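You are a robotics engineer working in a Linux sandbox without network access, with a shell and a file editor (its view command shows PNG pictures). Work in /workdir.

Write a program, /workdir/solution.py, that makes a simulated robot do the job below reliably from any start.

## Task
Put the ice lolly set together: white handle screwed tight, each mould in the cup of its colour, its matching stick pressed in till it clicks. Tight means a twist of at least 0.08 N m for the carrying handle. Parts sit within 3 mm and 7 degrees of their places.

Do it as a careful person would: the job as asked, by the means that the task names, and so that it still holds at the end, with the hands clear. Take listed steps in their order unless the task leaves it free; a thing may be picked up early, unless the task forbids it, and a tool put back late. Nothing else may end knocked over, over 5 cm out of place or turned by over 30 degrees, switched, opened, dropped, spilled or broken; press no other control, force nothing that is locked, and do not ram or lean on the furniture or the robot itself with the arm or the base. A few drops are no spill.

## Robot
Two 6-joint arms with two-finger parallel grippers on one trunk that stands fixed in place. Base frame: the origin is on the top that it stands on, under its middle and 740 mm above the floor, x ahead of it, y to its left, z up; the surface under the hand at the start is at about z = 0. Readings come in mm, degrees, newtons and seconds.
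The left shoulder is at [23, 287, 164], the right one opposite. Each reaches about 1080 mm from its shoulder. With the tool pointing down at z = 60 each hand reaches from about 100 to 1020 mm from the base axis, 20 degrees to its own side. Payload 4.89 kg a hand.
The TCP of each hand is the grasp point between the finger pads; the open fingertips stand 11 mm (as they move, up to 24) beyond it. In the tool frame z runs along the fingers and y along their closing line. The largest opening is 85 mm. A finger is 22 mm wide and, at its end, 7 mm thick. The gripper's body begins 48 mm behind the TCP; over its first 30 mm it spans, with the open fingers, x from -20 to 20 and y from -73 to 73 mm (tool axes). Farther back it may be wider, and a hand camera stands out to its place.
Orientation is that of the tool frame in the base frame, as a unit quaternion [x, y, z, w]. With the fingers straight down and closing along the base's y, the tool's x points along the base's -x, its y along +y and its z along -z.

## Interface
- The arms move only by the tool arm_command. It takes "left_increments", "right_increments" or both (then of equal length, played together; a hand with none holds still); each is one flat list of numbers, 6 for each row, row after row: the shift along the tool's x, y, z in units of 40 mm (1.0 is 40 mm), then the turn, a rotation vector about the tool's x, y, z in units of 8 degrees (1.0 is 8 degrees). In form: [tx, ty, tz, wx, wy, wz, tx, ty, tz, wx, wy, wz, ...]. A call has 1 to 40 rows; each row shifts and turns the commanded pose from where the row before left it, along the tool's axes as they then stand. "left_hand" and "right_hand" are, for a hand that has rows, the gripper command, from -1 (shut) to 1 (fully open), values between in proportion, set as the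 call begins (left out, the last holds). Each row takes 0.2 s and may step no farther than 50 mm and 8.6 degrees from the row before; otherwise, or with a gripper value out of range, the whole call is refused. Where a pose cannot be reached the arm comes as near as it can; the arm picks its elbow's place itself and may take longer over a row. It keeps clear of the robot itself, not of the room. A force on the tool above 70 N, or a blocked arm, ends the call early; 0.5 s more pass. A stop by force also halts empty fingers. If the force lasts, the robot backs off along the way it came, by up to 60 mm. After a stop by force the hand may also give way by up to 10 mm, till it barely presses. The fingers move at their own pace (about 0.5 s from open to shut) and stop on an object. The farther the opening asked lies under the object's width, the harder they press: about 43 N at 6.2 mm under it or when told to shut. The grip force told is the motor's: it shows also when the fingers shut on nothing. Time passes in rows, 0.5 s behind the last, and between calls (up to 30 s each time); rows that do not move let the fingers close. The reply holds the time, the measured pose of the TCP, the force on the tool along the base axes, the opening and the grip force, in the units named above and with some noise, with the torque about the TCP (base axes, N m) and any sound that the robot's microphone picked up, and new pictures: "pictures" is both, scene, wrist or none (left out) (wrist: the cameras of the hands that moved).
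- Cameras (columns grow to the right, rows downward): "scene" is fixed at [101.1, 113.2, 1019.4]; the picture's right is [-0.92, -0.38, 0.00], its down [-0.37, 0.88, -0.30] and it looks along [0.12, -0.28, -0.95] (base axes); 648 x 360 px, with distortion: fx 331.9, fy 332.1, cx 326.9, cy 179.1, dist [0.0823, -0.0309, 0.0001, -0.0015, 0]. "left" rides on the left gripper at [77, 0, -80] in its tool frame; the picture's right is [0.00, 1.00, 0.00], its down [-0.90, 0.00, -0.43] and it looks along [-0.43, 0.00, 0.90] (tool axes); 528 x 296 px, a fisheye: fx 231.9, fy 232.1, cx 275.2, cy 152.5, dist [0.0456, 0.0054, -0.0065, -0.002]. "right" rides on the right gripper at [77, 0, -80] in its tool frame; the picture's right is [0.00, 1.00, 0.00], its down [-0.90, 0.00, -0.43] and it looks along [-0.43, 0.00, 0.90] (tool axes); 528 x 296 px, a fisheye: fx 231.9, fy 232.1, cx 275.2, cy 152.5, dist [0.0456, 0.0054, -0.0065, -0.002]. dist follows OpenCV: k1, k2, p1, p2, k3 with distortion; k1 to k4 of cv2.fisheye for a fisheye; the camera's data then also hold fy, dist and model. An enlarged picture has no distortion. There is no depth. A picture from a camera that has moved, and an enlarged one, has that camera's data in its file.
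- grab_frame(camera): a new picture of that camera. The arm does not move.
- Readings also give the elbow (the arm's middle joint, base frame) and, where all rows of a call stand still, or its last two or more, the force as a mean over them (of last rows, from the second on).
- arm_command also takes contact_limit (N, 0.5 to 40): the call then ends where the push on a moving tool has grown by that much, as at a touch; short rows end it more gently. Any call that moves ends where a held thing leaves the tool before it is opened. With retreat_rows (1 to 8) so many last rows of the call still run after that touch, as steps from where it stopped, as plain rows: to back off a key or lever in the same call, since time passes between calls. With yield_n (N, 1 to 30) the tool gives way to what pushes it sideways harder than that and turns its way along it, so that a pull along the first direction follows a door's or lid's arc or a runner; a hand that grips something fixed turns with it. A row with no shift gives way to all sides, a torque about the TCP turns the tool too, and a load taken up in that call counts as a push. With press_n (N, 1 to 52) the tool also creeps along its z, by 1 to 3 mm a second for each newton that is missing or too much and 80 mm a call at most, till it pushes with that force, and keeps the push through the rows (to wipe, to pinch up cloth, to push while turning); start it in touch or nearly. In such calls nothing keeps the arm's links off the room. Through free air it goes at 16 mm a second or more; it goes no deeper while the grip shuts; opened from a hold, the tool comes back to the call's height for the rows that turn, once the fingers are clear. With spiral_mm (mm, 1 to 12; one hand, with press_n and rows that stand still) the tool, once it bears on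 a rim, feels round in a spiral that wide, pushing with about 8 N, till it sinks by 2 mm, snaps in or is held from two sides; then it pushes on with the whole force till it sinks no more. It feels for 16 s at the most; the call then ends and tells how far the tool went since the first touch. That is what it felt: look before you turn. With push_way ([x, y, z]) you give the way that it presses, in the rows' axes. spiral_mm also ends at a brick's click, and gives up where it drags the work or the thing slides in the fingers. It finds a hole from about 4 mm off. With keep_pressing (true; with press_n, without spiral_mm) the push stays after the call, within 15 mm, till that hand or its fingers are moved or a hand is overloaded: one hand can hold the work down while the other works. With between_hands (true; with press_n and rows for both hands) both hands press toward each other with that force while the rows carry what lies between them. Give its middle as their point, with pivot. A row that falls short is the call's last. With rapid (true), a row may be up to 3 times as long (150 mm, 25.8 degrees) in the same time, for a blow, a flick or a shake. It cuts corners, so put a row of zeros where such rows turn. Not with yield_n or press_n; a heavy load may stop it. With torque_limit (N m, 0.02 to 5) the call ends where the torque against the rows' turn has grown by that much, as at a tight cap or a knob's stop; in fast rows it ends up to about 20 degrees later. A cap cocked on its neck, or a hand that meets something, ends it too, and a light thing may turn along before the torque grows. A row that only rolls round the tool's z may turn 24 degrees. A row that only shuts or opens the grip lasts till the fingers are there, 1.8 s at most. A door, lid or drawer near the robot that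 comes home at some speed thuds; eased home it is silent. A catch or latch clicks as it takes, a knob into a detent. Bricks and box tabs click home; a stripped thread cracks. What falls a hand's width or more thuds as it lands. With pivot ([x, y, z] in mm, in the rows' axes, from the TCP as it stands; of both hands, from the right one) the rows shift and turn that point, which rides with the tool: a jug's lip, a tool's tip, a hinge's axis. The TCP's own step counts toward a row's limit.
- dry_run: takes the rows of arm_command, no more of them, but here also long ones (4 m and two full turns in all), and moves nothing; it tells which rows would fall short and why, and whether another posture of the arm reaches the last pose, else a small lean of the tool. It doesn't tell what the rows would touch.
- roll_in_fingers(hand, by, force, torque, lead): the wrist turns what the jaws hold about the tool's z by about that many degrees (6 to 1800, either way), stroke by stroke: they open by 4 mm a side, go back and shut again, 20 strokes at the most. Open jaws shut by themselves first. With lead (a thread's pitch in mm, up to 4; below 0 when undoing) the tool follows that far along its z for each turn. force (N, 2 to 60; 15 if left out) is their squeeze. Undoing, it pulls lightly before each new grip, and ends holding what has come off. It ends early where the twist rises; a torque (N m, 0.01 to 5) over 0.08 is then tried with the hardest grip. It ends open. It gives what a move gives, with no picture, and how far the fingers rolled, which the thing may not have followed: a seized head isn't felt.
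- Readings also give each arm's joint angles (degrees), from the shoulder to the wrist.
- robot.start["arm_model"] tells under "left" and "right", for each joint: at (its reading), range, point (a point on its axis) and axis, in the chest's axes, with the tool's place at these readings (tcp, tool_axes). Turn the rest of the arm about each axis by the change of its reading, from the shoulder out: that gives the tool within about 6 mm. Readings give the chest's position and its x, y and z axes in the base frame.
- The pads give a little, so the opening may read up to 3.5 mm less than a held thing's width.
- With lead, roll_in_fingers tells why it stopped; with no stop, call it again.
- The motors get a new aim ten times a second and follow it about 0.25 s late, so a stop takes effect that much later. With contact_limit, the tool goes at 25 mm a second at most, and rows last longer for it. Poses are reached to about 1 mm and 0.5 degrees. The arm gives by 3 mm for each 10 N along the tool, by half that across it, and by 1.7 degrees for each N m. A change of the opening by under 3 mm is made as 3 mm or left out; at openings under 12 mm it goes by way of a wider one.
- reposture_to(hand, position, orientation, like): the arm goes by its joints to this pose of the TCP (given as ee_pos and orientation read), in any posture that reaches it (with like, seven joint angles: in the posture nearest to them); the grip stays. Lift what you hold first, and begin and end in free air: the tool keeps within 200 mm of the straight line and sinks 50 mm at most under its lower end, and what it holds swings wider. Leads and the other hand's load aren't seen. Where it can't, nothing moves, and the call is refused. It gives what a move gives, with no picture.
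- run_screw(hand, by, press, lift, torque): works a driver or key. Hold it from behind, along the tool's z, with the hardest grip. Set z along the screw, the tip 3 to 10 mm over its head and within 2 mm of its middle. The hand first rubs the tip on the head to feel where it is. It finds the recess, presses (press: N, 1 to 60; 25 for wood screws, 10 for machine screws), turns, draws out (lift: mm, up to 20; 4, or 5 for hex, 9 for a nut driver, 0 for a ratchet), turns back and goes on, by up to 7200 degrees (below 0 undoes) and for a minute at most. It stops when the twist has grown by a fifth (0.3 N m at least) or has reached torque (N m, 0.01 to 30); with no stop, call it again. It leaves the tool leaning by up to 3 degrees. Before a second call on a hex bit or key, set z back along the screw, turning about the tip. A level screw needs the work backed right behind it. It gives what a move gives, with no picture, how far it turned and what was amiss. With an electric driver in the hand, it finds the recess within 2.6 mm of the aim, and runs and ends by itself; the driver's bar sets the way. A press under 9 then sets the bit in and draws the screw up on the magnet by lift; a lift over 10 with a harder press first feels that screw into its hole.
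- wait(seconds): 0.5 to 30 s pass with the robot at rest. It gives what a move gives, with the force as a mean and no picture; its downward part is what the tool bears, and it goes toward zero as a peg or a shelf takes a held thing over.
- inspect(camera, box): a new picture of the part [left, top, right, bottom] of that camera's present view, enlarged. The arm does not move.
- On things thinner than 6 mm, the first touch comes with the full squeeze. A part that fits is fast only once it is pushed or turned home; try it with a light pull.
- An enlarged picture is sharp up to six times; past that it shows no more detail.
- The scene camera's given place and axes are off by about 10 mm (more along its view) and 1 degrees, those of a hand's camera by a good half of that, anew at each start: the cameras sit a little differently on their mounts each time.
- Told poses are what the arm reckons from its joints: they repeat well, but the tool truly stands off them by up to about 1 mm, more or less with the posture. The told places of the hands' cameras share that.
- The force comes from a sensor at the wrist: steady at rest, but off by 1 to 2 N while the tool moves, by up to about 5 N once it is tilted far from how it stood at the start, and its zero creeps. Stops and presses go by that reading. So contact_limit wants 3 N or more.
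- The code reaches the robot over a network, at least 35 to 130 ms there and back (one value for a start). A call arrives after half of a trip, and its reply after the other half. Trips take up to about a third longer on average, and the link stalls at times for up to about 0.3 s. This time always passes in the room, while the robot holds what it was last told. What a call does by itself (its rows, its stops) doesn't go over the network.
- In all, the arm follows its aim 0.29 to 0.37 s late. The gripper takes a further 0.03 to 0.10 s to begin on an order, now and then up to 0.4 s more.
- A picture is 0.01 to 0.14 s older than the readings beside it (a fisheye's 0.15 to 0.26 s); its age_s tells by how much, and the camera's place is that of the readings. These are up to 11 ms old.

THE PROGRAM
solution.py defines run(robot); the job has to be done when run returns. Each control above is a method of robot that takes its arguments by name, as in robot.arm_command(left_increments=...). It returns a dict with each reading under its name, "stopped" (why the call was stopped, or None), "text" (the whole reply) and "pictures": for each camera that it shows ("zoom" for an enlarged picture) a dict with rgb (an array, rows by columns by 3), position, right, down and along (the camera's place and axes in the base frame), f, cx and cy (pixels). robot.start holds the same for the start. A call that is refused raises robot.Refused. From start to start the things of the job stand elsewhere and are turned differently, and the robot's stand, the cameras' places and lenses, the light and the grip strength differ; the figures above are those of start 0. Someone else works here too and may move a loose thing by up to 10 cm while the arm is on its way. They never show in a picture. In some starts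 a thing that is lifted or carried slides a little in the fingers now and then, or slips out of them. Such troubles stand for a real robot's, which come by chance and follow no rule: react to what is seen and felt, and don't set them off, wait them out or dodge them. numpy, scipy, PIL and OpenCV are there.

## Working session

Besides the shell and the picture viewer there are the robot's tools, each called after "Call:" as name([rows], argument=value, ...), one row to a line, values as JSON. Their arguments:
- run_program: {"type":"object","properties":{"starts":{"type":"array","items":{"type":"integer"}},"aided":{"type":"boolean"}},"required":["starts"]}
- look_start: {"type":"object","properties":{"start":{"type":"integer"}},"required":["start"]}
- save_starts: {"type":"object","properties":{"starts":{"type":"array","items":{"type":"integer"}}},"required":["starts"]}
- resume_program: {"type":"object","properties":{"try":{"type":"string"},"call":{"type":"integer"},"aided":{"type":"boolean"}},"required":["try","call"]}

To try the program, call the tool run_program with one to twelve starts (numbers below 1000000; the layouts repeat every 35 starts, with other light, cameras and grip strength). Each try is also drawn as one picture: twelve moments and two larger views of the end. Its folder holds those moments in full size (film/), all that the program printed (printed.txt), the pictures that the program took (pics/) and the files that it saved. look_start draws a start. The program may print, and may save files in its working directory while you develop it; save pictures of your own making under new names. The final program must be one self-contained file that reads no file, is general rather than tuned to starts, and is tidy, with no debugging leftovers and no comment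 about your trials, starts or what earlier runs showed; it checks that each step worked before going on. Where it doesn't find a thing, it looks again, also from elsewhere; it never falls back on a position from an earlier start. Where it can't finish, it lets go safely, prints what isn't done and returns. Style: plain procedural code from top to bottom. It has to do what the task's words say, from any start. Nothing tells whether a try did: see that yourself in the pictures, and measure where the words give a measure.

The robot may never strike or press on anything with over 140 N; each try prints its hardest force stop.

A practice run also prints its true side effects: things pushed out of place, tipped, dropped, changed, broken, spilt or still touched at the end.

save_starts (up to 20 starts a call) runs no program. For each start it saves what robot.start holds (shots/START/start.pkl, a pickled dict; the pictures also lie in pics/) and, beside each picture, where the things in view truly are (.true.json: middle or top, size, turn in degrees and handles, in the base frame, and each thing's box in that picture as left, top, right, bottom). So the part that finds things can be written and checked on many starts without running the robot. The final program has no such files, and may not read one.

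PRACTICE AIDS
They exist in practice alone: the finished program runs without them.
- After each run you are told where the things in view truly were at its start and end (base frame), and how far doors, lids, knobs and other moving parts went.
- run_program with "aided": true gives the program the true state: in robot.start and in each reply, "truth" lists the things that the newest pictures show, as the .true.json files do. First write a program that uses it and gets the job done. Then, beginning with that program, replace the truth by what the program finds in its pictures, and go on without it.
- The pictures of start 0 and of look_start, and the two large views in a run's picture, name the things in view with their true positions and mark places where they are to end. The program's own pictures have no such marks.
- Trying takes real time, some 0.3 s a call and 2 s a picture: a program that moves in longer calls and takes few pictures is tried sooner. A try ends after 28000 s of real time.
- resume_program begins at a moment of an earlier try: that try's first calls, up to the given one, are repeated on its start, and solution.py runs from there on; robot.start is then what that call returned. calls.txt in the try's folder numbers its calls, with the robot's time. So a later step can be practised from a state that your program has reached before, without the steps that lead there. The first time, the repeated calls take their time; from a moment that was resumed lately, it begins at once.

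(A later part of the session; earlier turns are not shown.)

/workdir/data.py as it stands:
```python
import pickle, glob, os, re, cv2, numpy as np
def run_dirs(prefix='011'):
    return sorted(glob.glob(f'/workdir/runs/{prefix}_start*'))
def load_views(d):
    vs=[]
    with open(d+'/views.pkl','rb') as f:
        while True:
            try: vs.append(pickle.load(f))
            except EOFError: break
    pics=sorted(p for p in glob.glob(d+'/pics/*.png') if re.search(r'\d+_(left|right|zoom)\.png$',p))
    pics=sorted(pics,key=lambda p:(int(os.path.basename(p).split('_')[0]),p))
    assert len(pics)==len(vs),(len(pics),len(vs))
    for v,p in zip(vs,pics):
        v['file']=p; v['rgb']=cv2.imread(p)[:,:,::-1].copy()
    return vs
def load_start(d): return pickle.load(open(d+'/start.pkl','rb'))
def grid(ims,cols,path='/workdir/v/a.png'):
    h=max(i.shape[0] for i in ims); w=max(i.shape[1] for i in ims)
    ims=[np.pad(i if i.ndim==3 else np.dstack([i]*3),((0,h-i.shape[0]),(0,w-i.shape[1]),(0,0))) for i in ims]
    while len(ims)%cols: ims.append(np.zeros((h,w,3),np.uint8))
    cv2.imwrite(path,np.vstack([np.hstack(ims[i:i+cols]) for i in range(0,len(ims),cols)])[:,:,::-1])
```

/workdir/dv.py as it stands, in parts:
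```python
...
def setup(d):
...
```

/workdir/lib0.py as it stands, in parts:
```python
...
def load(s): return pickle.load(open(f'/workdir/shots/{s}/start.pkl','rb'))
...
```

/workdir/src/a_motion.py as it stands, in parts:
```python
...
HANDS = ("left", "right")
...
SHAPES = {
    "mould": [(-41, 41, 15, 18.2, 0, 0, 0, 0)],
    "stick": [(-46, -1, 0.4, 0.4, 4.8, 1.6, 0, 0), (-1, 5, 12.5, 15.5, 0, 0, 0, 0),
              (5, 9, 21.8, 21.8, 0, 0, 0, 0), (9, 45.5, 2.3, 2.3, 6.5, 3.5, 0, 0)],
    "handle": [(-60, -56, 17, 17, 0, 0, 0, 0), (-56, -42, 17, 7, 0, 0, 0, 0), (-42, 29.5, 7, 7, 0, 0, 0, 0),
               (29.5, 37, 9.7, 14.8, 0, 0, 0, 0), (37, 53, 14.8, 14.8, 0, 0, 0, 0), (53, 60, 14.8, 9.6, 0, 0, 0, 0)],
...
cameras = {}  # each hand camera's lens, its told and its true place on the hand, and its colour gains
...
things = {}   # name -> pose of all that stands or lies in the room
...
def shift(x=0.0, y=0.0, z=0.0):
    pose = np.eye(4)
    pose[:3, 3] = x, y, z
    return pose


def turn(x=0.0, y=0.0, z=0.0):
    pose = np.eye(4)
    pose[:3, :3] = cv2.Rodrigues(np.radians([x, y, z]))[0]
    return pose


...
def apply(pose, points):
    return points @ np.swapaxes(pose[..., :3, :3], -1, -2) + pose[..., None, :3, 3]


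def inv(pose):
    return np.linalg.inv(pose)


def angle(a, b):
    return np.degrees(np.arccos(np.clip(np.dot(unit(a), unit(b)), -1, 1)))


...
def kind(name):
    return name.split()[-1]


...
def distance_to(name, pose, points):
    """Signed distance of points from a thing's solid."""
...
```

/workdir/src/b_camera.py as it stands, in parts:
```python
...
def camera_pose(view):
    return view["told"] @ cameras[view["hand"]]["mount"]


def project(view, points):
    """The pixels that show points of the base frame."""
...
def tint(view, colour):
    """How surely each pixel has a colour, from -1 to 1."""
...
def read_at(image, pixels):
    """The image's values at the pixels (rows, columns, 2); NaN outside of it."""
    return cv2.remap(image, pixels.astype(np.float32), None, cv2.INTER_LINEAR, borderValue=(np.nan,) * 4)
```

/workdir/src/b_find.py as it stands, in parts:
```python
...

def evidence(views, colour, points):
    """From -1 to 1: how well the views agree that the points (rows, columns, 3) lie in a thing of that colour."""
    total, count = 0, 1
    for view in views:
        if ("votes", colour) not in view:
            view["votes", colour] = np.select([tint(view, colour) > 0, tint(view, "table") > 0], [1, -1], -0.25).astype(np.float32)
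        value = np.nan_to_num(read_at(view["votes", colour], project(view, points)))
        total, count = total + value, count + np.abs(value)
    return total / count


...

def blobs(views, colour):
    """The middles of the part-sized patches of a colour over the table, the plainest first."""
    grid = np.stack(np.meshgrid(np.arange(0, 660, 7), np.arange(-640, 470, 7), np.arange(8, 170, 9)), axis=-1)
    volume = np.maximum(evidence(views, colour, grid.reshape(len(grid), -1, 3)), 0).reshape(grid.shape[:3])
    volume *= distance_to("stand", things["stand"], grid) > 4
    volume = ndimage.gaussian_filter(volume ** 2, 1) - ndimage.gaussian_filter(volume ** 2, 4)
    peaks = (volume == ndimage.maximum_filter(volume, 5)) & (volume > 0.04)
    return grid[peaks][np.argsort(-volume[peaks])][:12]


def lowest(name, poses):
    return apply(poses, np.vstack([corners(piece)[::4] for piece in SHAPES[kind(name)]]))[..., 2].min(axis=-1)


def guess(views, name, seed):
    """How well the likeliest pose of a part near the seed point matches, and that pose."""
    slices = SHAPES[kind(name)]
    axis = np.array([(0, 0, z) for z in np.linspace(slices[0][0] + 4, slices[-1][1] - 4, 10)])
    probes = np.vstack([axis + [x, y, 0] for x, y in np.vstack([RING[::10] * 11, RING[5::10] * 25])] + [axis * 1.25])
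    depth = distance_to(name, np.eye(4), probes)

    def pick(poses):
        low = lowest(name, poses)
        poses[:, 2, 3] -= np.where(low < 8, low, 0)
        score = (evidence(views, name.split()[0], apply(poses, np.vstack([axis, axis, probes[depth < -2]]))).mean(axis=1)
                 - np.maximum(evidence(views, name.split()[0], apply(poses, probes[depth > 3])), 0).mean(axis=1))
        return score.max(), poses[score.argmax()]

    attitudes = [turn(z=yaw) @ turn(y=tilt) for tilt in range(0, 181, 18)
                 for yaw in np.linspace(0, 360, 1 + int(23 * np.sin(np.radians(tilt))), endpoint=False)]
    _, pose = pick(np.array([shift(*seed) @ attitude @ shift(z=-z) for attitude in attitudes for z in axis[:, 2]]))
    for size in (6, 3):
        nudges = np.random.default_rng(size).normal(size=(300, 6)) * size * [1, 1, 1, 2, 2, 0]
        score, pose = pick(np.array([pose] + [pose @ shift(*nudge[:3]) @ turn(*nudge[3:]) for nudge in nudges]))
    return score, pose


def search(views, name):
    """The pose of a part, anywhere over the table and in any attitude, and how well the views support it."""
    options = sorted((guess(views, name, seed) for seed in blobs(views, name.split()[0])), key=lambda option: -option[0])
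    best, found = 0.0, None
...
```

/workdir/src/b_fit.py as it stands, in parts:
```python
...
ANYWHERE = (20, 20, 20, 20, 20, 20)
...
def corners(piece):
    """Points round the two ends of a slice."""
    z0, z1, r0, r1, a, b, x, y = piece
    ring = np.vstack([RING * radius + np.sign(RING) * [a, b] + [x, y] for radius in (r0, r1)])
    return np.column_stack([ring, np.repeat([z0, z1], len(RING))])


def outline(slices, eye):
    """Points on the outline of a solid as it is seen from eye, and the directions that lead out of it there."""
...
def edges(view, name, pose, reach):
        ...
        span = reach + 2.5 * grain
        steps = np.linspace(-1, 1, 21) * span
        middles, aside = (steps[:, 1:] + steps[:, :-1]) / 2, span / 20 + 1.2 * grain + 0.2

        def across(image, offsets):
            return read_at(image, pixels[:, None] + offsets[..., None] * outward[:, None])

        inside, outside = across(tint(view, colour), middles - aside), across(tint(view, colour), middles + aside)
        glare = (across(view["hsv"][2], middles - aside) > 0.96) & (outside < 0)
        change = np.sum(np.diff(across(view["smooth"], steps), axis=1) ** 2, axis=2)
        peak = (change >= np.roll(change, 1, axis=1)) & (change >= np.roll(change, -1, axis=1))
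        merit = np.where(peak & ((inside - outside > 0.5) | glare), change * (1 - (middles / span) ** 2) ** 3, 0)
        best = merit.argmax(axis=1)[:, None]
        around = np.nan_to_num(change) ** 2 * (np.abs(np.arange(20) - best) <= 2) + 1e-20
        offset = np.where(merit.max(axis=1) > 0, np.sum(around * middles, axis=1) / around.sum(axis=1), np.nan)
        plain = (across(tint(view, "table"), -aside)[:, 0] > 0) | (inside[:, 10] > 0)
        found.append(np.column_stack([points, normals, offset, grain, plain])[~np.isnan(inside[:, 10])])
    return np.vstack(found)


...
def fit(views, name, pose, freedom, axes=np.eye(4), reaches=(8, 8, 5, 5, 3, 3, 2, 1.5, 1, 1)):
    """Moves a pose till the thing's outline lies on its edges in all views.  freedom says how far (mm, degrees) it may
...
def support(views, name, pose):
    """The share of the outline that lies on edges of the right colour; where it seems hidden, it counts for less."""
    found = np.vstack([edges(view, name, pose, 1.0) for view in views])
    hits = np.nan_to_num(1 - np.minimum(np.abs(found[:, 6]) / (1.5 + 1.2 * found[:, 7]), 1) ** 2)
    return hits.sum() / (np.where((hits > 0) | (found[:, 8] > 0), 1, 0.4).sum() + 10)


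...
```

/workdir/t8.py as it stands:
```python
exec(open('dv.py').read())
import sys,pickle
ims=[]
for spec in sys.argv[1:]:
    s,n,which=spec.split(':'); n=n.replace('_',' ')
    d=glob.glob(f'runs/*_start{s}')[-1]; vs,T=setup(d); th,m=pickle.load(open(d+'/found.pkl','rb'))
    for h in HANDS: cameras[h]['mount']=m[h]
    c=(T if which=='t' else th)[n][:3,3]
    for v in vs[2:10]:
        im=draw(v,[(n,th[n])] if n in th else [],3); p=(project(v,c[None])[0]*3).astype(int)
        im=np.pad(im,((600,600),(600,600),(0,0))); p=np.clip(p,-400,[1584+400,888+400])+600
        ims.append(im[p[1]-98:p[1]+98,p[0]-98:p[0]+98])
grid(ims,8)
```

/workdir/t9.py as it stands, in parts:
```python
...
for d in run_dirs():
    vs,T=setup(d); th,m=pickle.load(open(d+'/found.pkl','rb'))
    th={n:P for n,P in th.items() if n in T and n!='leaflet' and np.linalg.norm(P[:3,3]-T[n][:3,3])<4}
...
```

```bash
cd /workdir && python3 - <<'EOF'
p='/workdir/src/b_fit.py'; s=open(p).read()
s=s.replace('''        glare = (across(view["hsv"][2], middles - aside) > 0.96) & (outside < 0)
''','''        table_inside, table_outside = (across(tint(view, "table"), middles + way) > 0 for way in (-aside, aside))
        shiny_rim = table_outside & ~table_inside & (across(tint(view, colour), middles - aside - 3) > 0)
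        glare = shiny_rim | ((across(view["hsv"][2], middles - aside) > 0.96) & (outside < 0))
''')
s=s.replace('''plain = (across(tint(view, "table"), -aside)[:, 0] > 0) | (inside[:, 10] > 0)''','''plain = table_inside[:, 10] | (inside[:, 10] > 0)''')
open(p,'w').write(s)
EOF
cat > t10.py <<'EOF'
exec(open('dv.py').read())
import sys,pickle
for spec in sys.argv[1:]:
    s,n=spec.split(':'); n=n.replace('_',' ')
    d=glob.glob(f'runs/*_start{s}')[-1]; vs,T=setup(d); th,m=pickle.load(open(d+'/found.pkl','rb')); things.update(th); V=vs[2:10]
    for h in HANDS: cameras[h]['mount']=m[h]
    print(spec,T[n][:3,3],'truefit',support(V,n,fit(V,n,T[n],ANYWHERE)).round(2), evidence(V,n.split()[0],apply(T[n],np.array([[(0,0,z) for z in range(-43,45,10)]]))).round(1))
    for seed in blobs(V,n.split()[0]):
        sc,P=guess(V,n,seed); near=np.linalg.norm(seed-T[n][:3,3])<50
        print('  ',seed,round(sc,2),*(('NEAR',np.linalg.norm(P[:3,3]-T[n][:3,3]).round(1),angle(P[:3,2],T[n][:3,2]).round()) if near else ()),end=';')
    print()
EOF
python3 t10.py 111:green_stick 112:pink_stick 116:yellow_stick 107:orange_stick 115:pink_mould 117:blue_mould 111:yellow_stick 111:pink_stick 117:orange_stick 118:orange_stick
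```

```text
111:green_stick [ 342. -290.   24.] truefit 0.56 [[ 0.7  0.7  0.7  0.7  0.7  0.3  0.3  0.1 -0.2]]
   [427  25  26] 0.51;   [280 410 116] 0.38;   [350 -17  44] 0.43;   [ 336 -283   35] 0.57 NEAR 15.8 133.0;   [ 560 -150   80] 0.35;   [273 445   8] 0.37;   [637 144 161] 0.5;   [560 -66  89] 0.21;
112:pink_stick [ 312. -362.   24.] truefit 0.71 [[ 0.9  0.9  0.9  0.9  0.7  0.5  0.7  0.2 -0.1]]
   [336  81  71] 0.53;   [336  88   8] 0.58;   [ 308 -353   35] 0.57 NEAR 15.7 53.0;   [301  11  44] 0.5;   [ 308 -388   35] 0.68 NEAR 16.5 138.0;   [ 546 -171   62] 0.24;   [651 130 161] 0.55;   [609 -80 161] 0.3;   [609  18 161] 0.35;   [567 -80  89] 0.35;   [ 602 -199  161] 0.37;   [560  18  80] 0.28;
116:yellow_stick [ 274. -362.   24.] truefit 0.78 [[0.6 0.8 0.8 0.8 0.8 0.8 0.7 0.6 0.6]]
   [315 -59  44] 0.48;   [441 -17  80] 0.5;   [448 -17   8] 0.55;   [ 280 -360   35] 0.57 NEAR 34.0 81.0;   [609  95 161] 0.54;   [343 354   8] 0.39;   [ 546 -220   53] 0.39;   [ 553 -108   62] 0.42;   [336 326 161] 0.4;   [ 609 -213  161] 0.55;   [ 602 -108  143] 0.5;   [532  -3  35] 0.31;
107:orange_stick [ 328. -318.   24.] truefit 0.71 [[0.6 0.6 0.7 0.8 0.8 0.7 0.5 0.6 0.4]]
   [98 74  8] 0.53;   [98 74 62] 0.55;   [294  18  44] 0.53;   [ 329 -311   26] 0.55 NEAR 12.9 136.0;   [329 466  53] 0.38;   [ 511 -122   80] 0.23;   [378 466  80] 0.27;   [357 417 161] 0.36;   [336 417 161] 0.39;   [315 466 107] 0.3;   [315 396  71] 0.4;   [658 382  71] 0.49;
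115:pink_mould [421. 166.  41.] truefit 0.71 [[0.4 0.5 0.5 0.4 0.6 0.8 0.8 0.6 0.8]]
   [420 165  71] 0.65 NEAR 21.4 19.0;   [469 -45  17] 0.47;   [224  11  44] 0.27;   [616 -52 161] 0.0;   [ 553 -150   53] 0.06;   [658 158 161] 0.32;   [616  46 161] -0.0;   [574 -52  89] 0.06;   [ 616 -178  152] 0.01;   [574  46  80] -0.07;   [546  25  53] -0.12;
117:blue_mould [182. 224.  41.] truefit 0.93 [[0.9 0.9 0.9 0.9 0.9 0.9 0.9 0.9 0.9]]
   [182 221  71] 0.63 NEAR 35.0 146.0;   [ 189 -325   35] 0.64;   [483 -59  53] 0.22;   [  56 -255  161] 0.32;   [  63 -220  161] 0.35;   [546 151 161] 0.12;   [175  25  44] 0.23;   [ 63 305 161] 0.29;   [  0 431 107] 0.29;   [  35 -605  161] 0.27;   [   0 -339  107] 0.31;   [  0 354  98] 0.27;
111:yellow_stick [ 364. -154.   57.] truefit 0.85 [[0.3 0.6 0.7 0.9 0.9 0.9 0.9 0.9 0.9]]
   [ 364 -150   71] 0.44 NEAR 10.6 7.0;   [301 -38  44] 0.45;   [336 410   8] 0.53;   [434 270  35] 0.53;   [609 144 161] 0.51;   [546 -59  62] 0.48;   [ 546 -171   53] 0.38;   [ 609 -164  161] 0.52;   [595 -59 152] 0.43;   [336 368 134] 0.38;   [413 270 161] 0.47;   [532 151  35] 0.36;
111:pink_stick [ 357. -226.   57.] truefit 0.77 [[0.1 0.2 0.5 0.9 0.9 0.9 0.9 0.9 0.8]]
   [ 357 -227   62] 0.5 NEAR 17.3 137.0;   [245 158  71] 0.53;   [301  67  44] 0.5;   [609 -10 161] 0.34;   [560  88  89] 0.27;   [609  88 161] 0.32;   [ 546 -101   62] 0.27;   [ 595 -129  161] 0.26;   [567 -10  89] 0.35;   [644 200 161] 0.47;   [539  67  44] 0.15;
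117:orange_stick [  91. -263.   24.] truefit 0.85 [[0.9 0.9 0.8 0.8 0.8 0.8 0.8 0.8 0.8]]
   [ 84 193   8] 0.56;   [  84 -255    8] 0.57 NEAR 22.9 87.0;   [350 466  44] 0.38;   [287  25  44] 0.54;   [ 504 -171   80] 0.44;   [322 396  71] 0.43;   [357 417 161] 0.38;   [336 417 161] 0.38;   [280 298 161] 0.19;   [378 382  80] 0.27;   [483  95  62] 0.31;   [343 228 161] 0.14;
118:orange_stick [ 212. -315.   23.] truefit 0.78 [[-0.9 -0.9 -0.9 -0.7  0.8  0.8  0.6 -0.6 -0.7]]
   [371 172  26] 0.55;   [ 217 -311   26] 0.67 NEAR 17.3 130.0;   [147 -17  44] 0.46;   [399 466  35] 0.38;   [ 560 -122   80] 0.38;   [378 417 161] 0.38;   [602 -59 161] 0.39;   [651 172 161] 0.61;   [413 368  80] 0.27;   [ 399 -171   44] 0.31;   [560 165  80] 0.41;   [546 144  62] 0.44;
```

```bash
cd /workdir && python3 - <<'EOF'
p='/workdir/src/b_find.py'; s=open(p).read()
a=s.index('def blobs(')
s=s[:a]+'''def blobs(views, colour):
    """The middles of the part-sized patches of a colour that no known thing accounts for, the plainest first."""
    grid = np.stack(np.meshgrid(np.arange(0, 660, 7), np.arange(-640, 470, 7), np.arange(8, 170, 9)), axis=-1)
    volume = np.maximum(evidence(views, colour, grid.reshape(len(grid), -1, 3)), 0).reshape(grid.shape[:3])
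    volume *= distance_to("stand", things["stand"], grid) > 4
    volume = ndimage.gaussian_filter(volume ** 2, 1) - ndimage.gaussian_filter(volume ** 2, 4)
    peaks = (volume == ndimage.maximum_filter(volume, 5)) & (volume > 0.03)
    seeds = grid[peaks][np.argsort(-volume[peaks])]
    for name, pose in things.items():
        if name.startswith(colour):
            seeds = seeds[distance_to(name, pose, seeds) > 3]
    return seeds[apply(inv(things["leaflet"]), seeds)[:, 0] < -8][:8]


def lowest(name, pose):
    return apply(pose, np.vstack([corners(piece) for piece in SHAPES[kind(name)]]))[:, 2].min()


def match(views, name, pose, offsets):
    """Shifts a pose by the offset that brings its outline nearest to borders of its colour; gives a score too."""
    colour, total, count = name.split()[0], 0, 30
    for view in views:
        if ("border", colour) not in view:
            mask = (tint(view, colour) > 0).astype(np.uint8)
            view["border", colour] = sum(cv2.distanceTransform(side, cv2.DIST_L2, 3) for side in (mask, 1 - mask)) - 1
        eye, middle = camera_pose(view)[:3, 3], pose[None, :3, 3]
        points = apply(pose, outline(SHAPES[kind(name)], apply(inv(pose), eye[None])[0])[0][::3])
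        pixels = project(view, points) + (project(view, middle + offsets) - project(view, middle))[:, None]
        gaps = read_at(view["border", colour], pixels) * np.linalg.norm(middle - eye) / view["focal"][0]
        total, count = total + np.nansum(1 - np.minimum(gaps / 6, 1), axis=1), count + np.isfinite(gaps).sum(axis=1)
    return np.max(total / count), shift(*offsets[np.argmax(total / count)]) @ pose


def guesses(views, name, seed, attitudes):
    """The likeliest poses of a part round a seed point, for attitudes (tilt, height of the middle or None for any)."""
    cube = np.mgrid[-8:9:4, -8:9:4, -8:9:4].reshape(3, -1).T
    options = []
    for tilt, height in attitudes:
        for yaw in np.linspace(0, 360, 1 + int(23 * np.sin(np.radians(tilt))), endpoint=False):
            pose = shift(*seed[:2], height or seed[2]) @ turn(z=yaw) @ turn(y=tilt)
            along = np.arange(0, SHAPES[kind(name)][-1][1], 12) * np.array([[1], [-1]])
            offsets = (along.reshape(-1, 1, 1) * pose[:3, 2] + cube).reshape(-1, 3) * [1, 1, height is None]
            options.append(match(views, name, pose, 4 * np.unique(np.round(offsets / 4), axis=0)))
    return sorted(options, key=lambda option: -option[0])[:3]


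def search(views, name):
    """The pose of a part: first in the attitudes that it rests in on the table, then in any, and at any height."""
    seeds = blobs(views, name.split()[0])
    best, found = 0.0, None
    for attitudes in (RESTS[kind(name)], [(tilt, None) for tilt in range(0, 181, 20)]):
        for seed in seeds:
            for score, rough in guesses(views, name, seed, attitudes):
                if score > 0.3:
                    pose = fit(views, name, rough, ANYWHERE)
                    share = support(views, name, pose) * (lowest(name, pose) > -6)
                    if share > best:
                        best, found = share, pose
            if best > 0.75:
                break
        if best > 0.6:
            break
    return found, best
'''
s=s.replace("def evidence(",'''# How a part comes to rest: its axis's tilt and the height of its middle.
RESTS = {"mould": [(0, 41), (88, 16.5), (180, 41)], "stick": [(109, 23.5), (0, 57)], "handle": [(91, 16), (0, 60)]}


def evidence(''',1)
open(p,'w').write(s)
EOF
OMP_NUM_THREADS=1 OPENBLAS_NUM_THREADS=1 python3 t7.py | sed 's/ stand.*//'
```

```text
106
   whh 0.87/1.3/0 yem 0.94/1.2/0 grm 0.85/2.3/4 orm 0.77/2.8/4 pim 0.88/1.9/2 blm 0.76/3.0/1 pum 0.93/1.4/1 yes 0.82/1.2/0 grs 0.87/1.2/1 ors 0.81/0.9/33 pis 0.90/1.0/0 bls 0.84/1.2/33 pus 0.85/1.0/2 t=1.6,1.0,9.9
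107
   whh 0.89/0.8/1 yem 0.95/0.7/0 grm 0.69/3.2/4 orm 0.88/0.8/0 pim 0.90/1.6/1 blm 0.89/1.1/0 pum 0.83/0.2/0 yes 0.82/1.3/2 grs 0.89/0.3/1 ors 0.72/1.0/2 pis 0.83/1.5/100 bls 0.77/0.7/33 pus 0.84/0.2/33 t=1.5,1.0,13.0
108
   whh 0.88/0.8/0 yem 0.94/1.3/0 grm 0.78/2.4/4 orm 0.90/1.4/1 pim 0.83/2.2/3 blm 0.78/2.5/0 pum 0.88/0.4/0 yes 0.82/0.7/1 grs 0.84/0.8/33 ors 0.90/0.6/0 pis 0.85/0.7/1 bls 0.86/1.4/0 pus 0.87/0.8/32 t=1.6,1.0,9.3
110
   whh 0.93/1.6/0 yem 0.84/2.3/0 grm 0.90/2.0/1 orm 0.94/3.3/3 pim 0.90/1.7/1 blm 0.92/1.6/1 pum 0.79/1.1/1 yes 0.77/1.1/2 grs 0.71/0.9/1 ors 0.83/1.3/33 pis 0.90/1.0/1 bls 0.83/1.7/32 pus 0.88/1.8/1 t=1.6,1.0,11.7
111
   whh 0.83/1.2/0 yem 0.83/1.8/3 grm 0.77/3.7/2 orm 0.92/1.8/3 pim 0.90/1.8/2 blm 0.91/1.8/0 pum 0.82/1.9/1 yes 0.79/1.6/2 grs 0.56/1.4/1 ors 0.86/1.7/33 pis 0.74/1.9/5 bls 0.86/1.6/33 pus 0.89/1.4/0 t=1.5,1.0,22.2
112
   whh 0.88/0.6/0 yem 0.77/0.2/1 grm 0.86/1.1/0 orm 0.71/2.9/3 pim 0.90/2.6/2 blm 0.88/1.5/0 pum 0.82/2.2/1 yes 0.80/1.2/1 grs 0.79/0.3/3 ors 0.94/0.4/0 pis 0.72/1.9/1 bls 0.81/0.7/1 pus 0.92/0.6/1 t=1.5,1.0,15.4
113
   whh 0.92/0.1/0 yem 0.84/2.3/1 grm 0.84/2.7/2 orm 0.90/1.6/2 pim 0.91/0.7/0 blm 0.83/2.6/3 pum 0.91/1.5/0 yes 0.75/0.6/33 grs 0.83/0.9/1 ors 0.77/1.9/1 pis 0.91/1.3/1 bls 0.77/0.9/1 pus 0.86/1.2/2 t=1.5,1.0,10.0
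114
   whh 0.81/1.3/0 yem 0.80/1.8/1 grm 0.86/2.2/1 orm 0.92/2.0/2 pim 0.92/1.0/0 blm 0.82/2.2/1 pum 0.82/2.6/2 yes 0.84/0.8/1 grs 0.82/0.9/0 ors 0.88/1.0/1 pis 0.85/0.6/32 bls 0.78/0.9/82 pus 0.88/0.3/0 t=1.5,0.9,9.1
115
   whh 0.93/2.0/0 yem 0.90/1.9/0 grm 0.84/3.6/1 orm 0.89/1.8/2 pim 0.70/3.0/1 blm 0.81/4.1/2!! pum 0.82/1.9/1 yes 0.84/1.7/1 grs 0.65/2.4/1 ors 0.87/1.5/0 pis 0.76/2.5/33 bls 0.87/1.5/1 pus 0.77/2.4/1 t=1.5,1.0,11.6
116
   whh 0.87/1.5/0 yem 0.82/0.8/0 grm 0.84/2.1/2 orm 0.85/2.2/1 pim 0.87/2.0/2 blm 0.77/2.8/2 pum 0.88/1.6/0 yes 0.78/1.3/1 grs 0.78/1.5/3 ors 0.87/1.3/33 pis 0.88/1.4/1 bls 0.76/1.4/0 pus 0.83/0.8/2 t=1.4,0.9,8.4
117
   whh 0.95/0.8/0 yem 0.87/1.1/1 grm 0.82/2.9/2 orm 0.91/1.9/1 pim 0.79/3.4/2 blm 0.93/1.7/1 pum 0.79/2.6/3 yes 0.83/1.7/1 grs 0.73/1.1/1 ors 0.85/1.8/0 pis 0.87/1.2/1 bls 0.81/1.8/33 pus 0.83/1.4/2 t=1.3,0.9,10.5
118
   whh 0.83/1.7/1 yem 0.91/1.1/0 grm 0.89/0.8/0 orm 0.83/3.1/3 pim 0.90/0.8/0 blm 0.82/2.7/1 pum 0.74/3.4/1 yes 0.84/1.1/1 grs 0.87/0.8/0 ors 0.77/1.6/33 pis 0.77/1.4/32 bls 0.80/1.3/0 pus 0.80/1.8/33 t=1.4,0.9,10.0
```

```bash
cd /workdir && cat > t11.py <<'EOF'
exec(open('dv.py').read())
import pickle
E={};
for d in run_dirs():
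    vs,T=setup(d); th,m=pickle.load(open(d+'/found.pkl','rb'))
    for n in th:
        if n in T and n.split()[-1] in('mould','stick','handle'): E.setdefault(kind(n),[]).append(np.r_[th[n][:3,3]-T[n][:3,3],th[n][:2,2]*57,T[n][:2,3]])
for k,e in E.items():
    e=np.array(e); print(k,e.mean(0).round(2),e.std(0).round(2)); print(np.linalg.lstsq(np.c_[np.ones(len(e)),(e[:,5:]-[300,0])/100],e[:,:5],rcond=None)[0].round(2))
EOF
python3 t11.py; sed -i 's/,3); p=(project(v,c\[None\])\[0\]\*3)/,4); p=(project(v,c[None])[0]*4)/; s/p\[1\]-98:p\[1\]+98,p\[0\]-98:p\[0\]+98/p[1]-130:p[1]+130,p[0]-130:p[0]+130/; s/1584+400,888+400/2112+400,1184+400/; s/grid(ims,8)/grid([i for i in ims if i.mean()>25][:24],6)/' t8.py; python3 t8.py 115:blue_mould:t 107:green_mould:t 106:orange_mould:t 112:orange_mould:t
```

```text
handle [ 2.1000e-01  1.8000e-01  1.9000e-01  2.0450e+01 -1.0340e+01  3.6367e+02
  1.3117e+02] [  0.52   0.93   0.56  37.63  36.15  90.07 121.32]
[[  0.62  -0.39  -0.39  13.45 -26.72]
 [ -0.14   0.42   0.29  -8.1    4.88]
 [ -0.25   0.23   0.3    9.27  10.12]]
mould [ 2.0000e-01  2.3000e-01 -9.1000e-01 -4.6000e-01 -9.1000e-01  2.8412e+02
  1.6124e+02] [  0.81   0.77   1.56   0.67   1.15 117.99 111.88]
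[[ 0.27  0.39 -0.07 -0.41  0.02]
 [-0.36  0.14 -0.81 -0.25 -0.37]
 [-0.08 -0.09 -0.6  -0.06 -0.61]]
stick [ 3.0000e-02  4.8000e-01 -3.5000e-01 -2.8700e+00 -1.2190e+01  3.0499e+02
 -2.0851e+02] [  0.58   0.62   0.8   32.36  37.15 129.58 126.45]
[[ 0.13  0.41 -0.62 -1.07 -7.21]
 [-0.14 -0.12 -0.07  3.18 -5.99]
 [ 0.04 -0.04 -0.13  0.94  2.25]]
```

View /workdir/v/a.png

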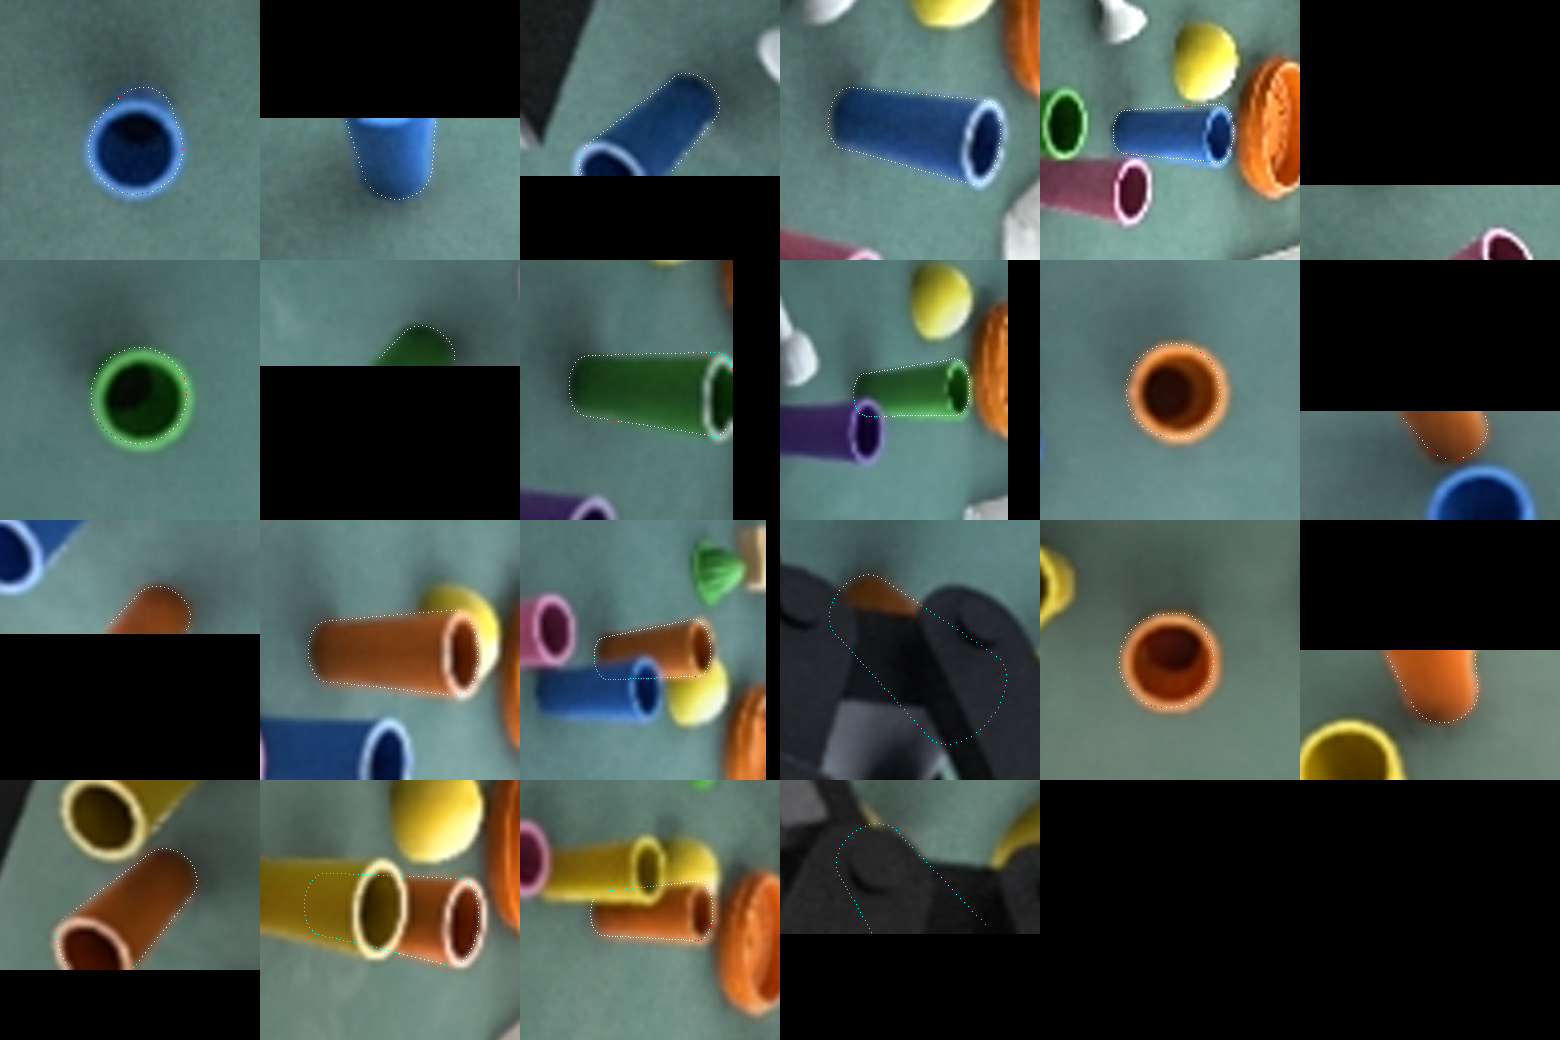

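```bash
cd /workdir
ls runs; grep -h -i -E "snap|STOP" runs/00[89]*/log.txt runs/010*/log.txt | cut -c1-330 | head -14; cat src/exp2.py
python3 - <<'EOF'
import os; os.chdir('/workdir')
exec(open('dv.py').read())
ims=[]
for d in run_dirs()[:1]+run_dirs()[3:4]:
    vs,T=setup(d); th,m=pickle.load(open(d+'/found.pkl','rb'))
    for h in HANDS: cameras[h]['mount']=m[h]
    x,y=np.meshgrid(np.arange(-100,500,2),np.arange(-760,-260,2))
    for v in (vs[6],vs[8],vs[9],vs[5]):
        im=cv2.remap(v['rgb'],project(v,np.dstack([x,y,0*x])).astype(np.float32),None,1); im[int((th['walls'][1,3]+760)/2),::3]=(255,0,0); ims.append(im)
vs,T=setup(run_dirs()[2]); v=vs[7]
grid(ims,4)
EOF
ls runs/*/pics/*zoom.png | wc -l
```

```text
002_start1
004_start0
005_start0
006_start0
007_start0
008_start35
008_start70
009_start35
010_start35
011_start106
011_start107
011_start108
011_start110
011_start111
011_start112
011_start113
011_start114
011_start115
011_start116
011_start117
011_start118
12 31 20.7 arm_command {'left_increments': 14, 'contact_limit': 6} l:[224.6, -84.6, 91.6] F[0.0, 0.2, 0.9] T[0.03, 0.04, 0.02] w36.0 g35.3 STOP stopped in row 14 (left hand): the force on the tool changed by as much as was asked; the commanded pose now lies on the row's line, as far along as the tool got ["stopped in row 14 (lef
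43 119 73.9 arm_command {'left_increments': 10, 'contact_limit': 5} l:[225.3, -84.4, 121.1] F[-1.3, 0.7, -0.6] T[0.09, 0.19, 0.01] w18.0 g35.5 STOP stopped in row 9 (left hand): the force on the tool changed by as much as was asked; the commanded pose now lies on the row's line, as far along as the tool got ['heard: snap', "stop
76 229 128.3 arm_command {'left_increments': 14, 'contact_limit': 4} l:[277.0, -109.9, 147.6] F[-0.3, 0.6, 0.4] T[-0.06, 0.02, 0.0] w30.0 g35.9 STOP stopped in row 11 (left hand): the force on the tool changed by as much as was asked; the commanded pose now lies on the row's line, as far along as the tool got ["stopped in row 11
12 30 19.2 arm_command {'left_increments': 14, 'contact_limit': 6} l:[224.6, -84.5, 91.9] F[-0.3, -0.6, 0.6] T[0.06, -0.02, -0.01] w36.0 g39.7 STOP stopped in row 13 (left hand): the force on the tool changed by as much as was asked; the commanded pose now lies on the row's line, as far along as the tool got ["stopped in row 13 
43 118 69.4 arm_command {'left_increments': 10, 'contact_limit': 5} l:[225.7, -85.2, 121.4] F[-0.2, -0.3, 1.0] T[0.12, 0.03, -0.01] w18.2 g39.8 STOP stopped in row 9 (left hand): the force on the tool changed by as much as was asked; the commanded pose now lies on the row's line, as far along as the tool got ['heard: snap', "sto
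3 145 206.0 roll_in_fingers {'hand': 'left', 'by': 720, 'force': 20, 'torque': 0.12, 'lead': 1.25} l:[275.4, -110.7, 143.3] F[-0.5, 0.0, 0.2] T[0.0, -0.05, 0.01] w44.5 g0.0 STOP the twist at the wrist rose to the torque asked for ['fingers rolled: 336.0', 'strokes: 4', 'stopped: the twist at the wrist rose to the torque asked fo
5 167 217.6 roll_in_fingers {'hand': 'left', 'by': 720, 'force': 20, 'torque': 0.12, 'lead': 1.25} l:[275.3, -110.7, 143.6] F[-0.4, 0.3, 0.1] T[-0.05, -0.04, 0.03] w44.5 g0.2 STOP the twist at the wrist rose to the torque asked for ['fingers rolled: 1.0', 'strokes: 2', 'stopped: the twist at the wrist rose to the torque asked fo
7 190 229.6 roll_in_fingers {'hand': 'left', 'by': 720, 'force': 20, 'torque': 0.12, 'lead': 1.25} l:[274.9, -110.4, 144.1] F[-0.1, 0.0, 0.1] T[0.0, -0.01, -0.01] w44.5 g0.1 STOP the twist at the wrist rose to the torque asked for ['fingers rolled: 1.0', 'strokes: 2', 'stopped: the twist at the wrist rose to the torque asked for
36 127 192.8 arm_command {'left_increments': 39, 'press_n': 15, 'torque_limit': 0.12} l:[276.5, -110.8, 117.5] F[-0.2, 0.6, 1.9] T[0.06, 0.08, -0.13] w28.8 g35.6 STOP stopped in row 14 (left hand): the torque grew by the amount asked; the commanded pose is now the measured one ['stopped in row 14 (left hand): the torque grew by 

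def roll(robot,h,by,step,**kw):
    n=int(np.ceil(abs(by)/step)); now.update(robot.arm_command(**{h+'_increments':[0,0,0,0,0,by/n/8]*n+[0]*6},**kw))
def run(robot):
    robot=Log(robot); h='left'
    now.update(robot.start)
    def tr():
        r=robot.grab_frame(camera='left')
        print('  ',[(t['centre'],t['yaw']) for t in r['truth'] if t['name'] in ('lolly stand','carrying handle')], now['left_joint angles'][6])
    total=0
    while total<1020:
        q6=now['left_joint angles'][6]
        by=min(q6+165,1020-total)
        roll(robot,h,by,24,press_n=8,torque_limit=0.15); total+=q6-now['left_joint angles'][6]; print(total,now['stopped']); tr()
        if now['stopped']: break
        set_opening(robot,h,40)
        roll(robot,h,now['left_joint angles'][6]-165,24)
        set_opening(robot,h,0)
    roll(robot,h,150,4,press_n=15,torque_limit=0.12); print(now['stopped'],now['left_ft_torque']); tr()
    for i in range(25):
        roll(robot,h,2 if i<15 else 6,2,press_n=25,keep_pressing=True); print(i,now['left_joint angles'][6],now['left_ft_torque'],now['left_wrist_force'],[l for l in now['text'].split('\n') if 'heard' in l])
        if i%4==0: tr()
151
```

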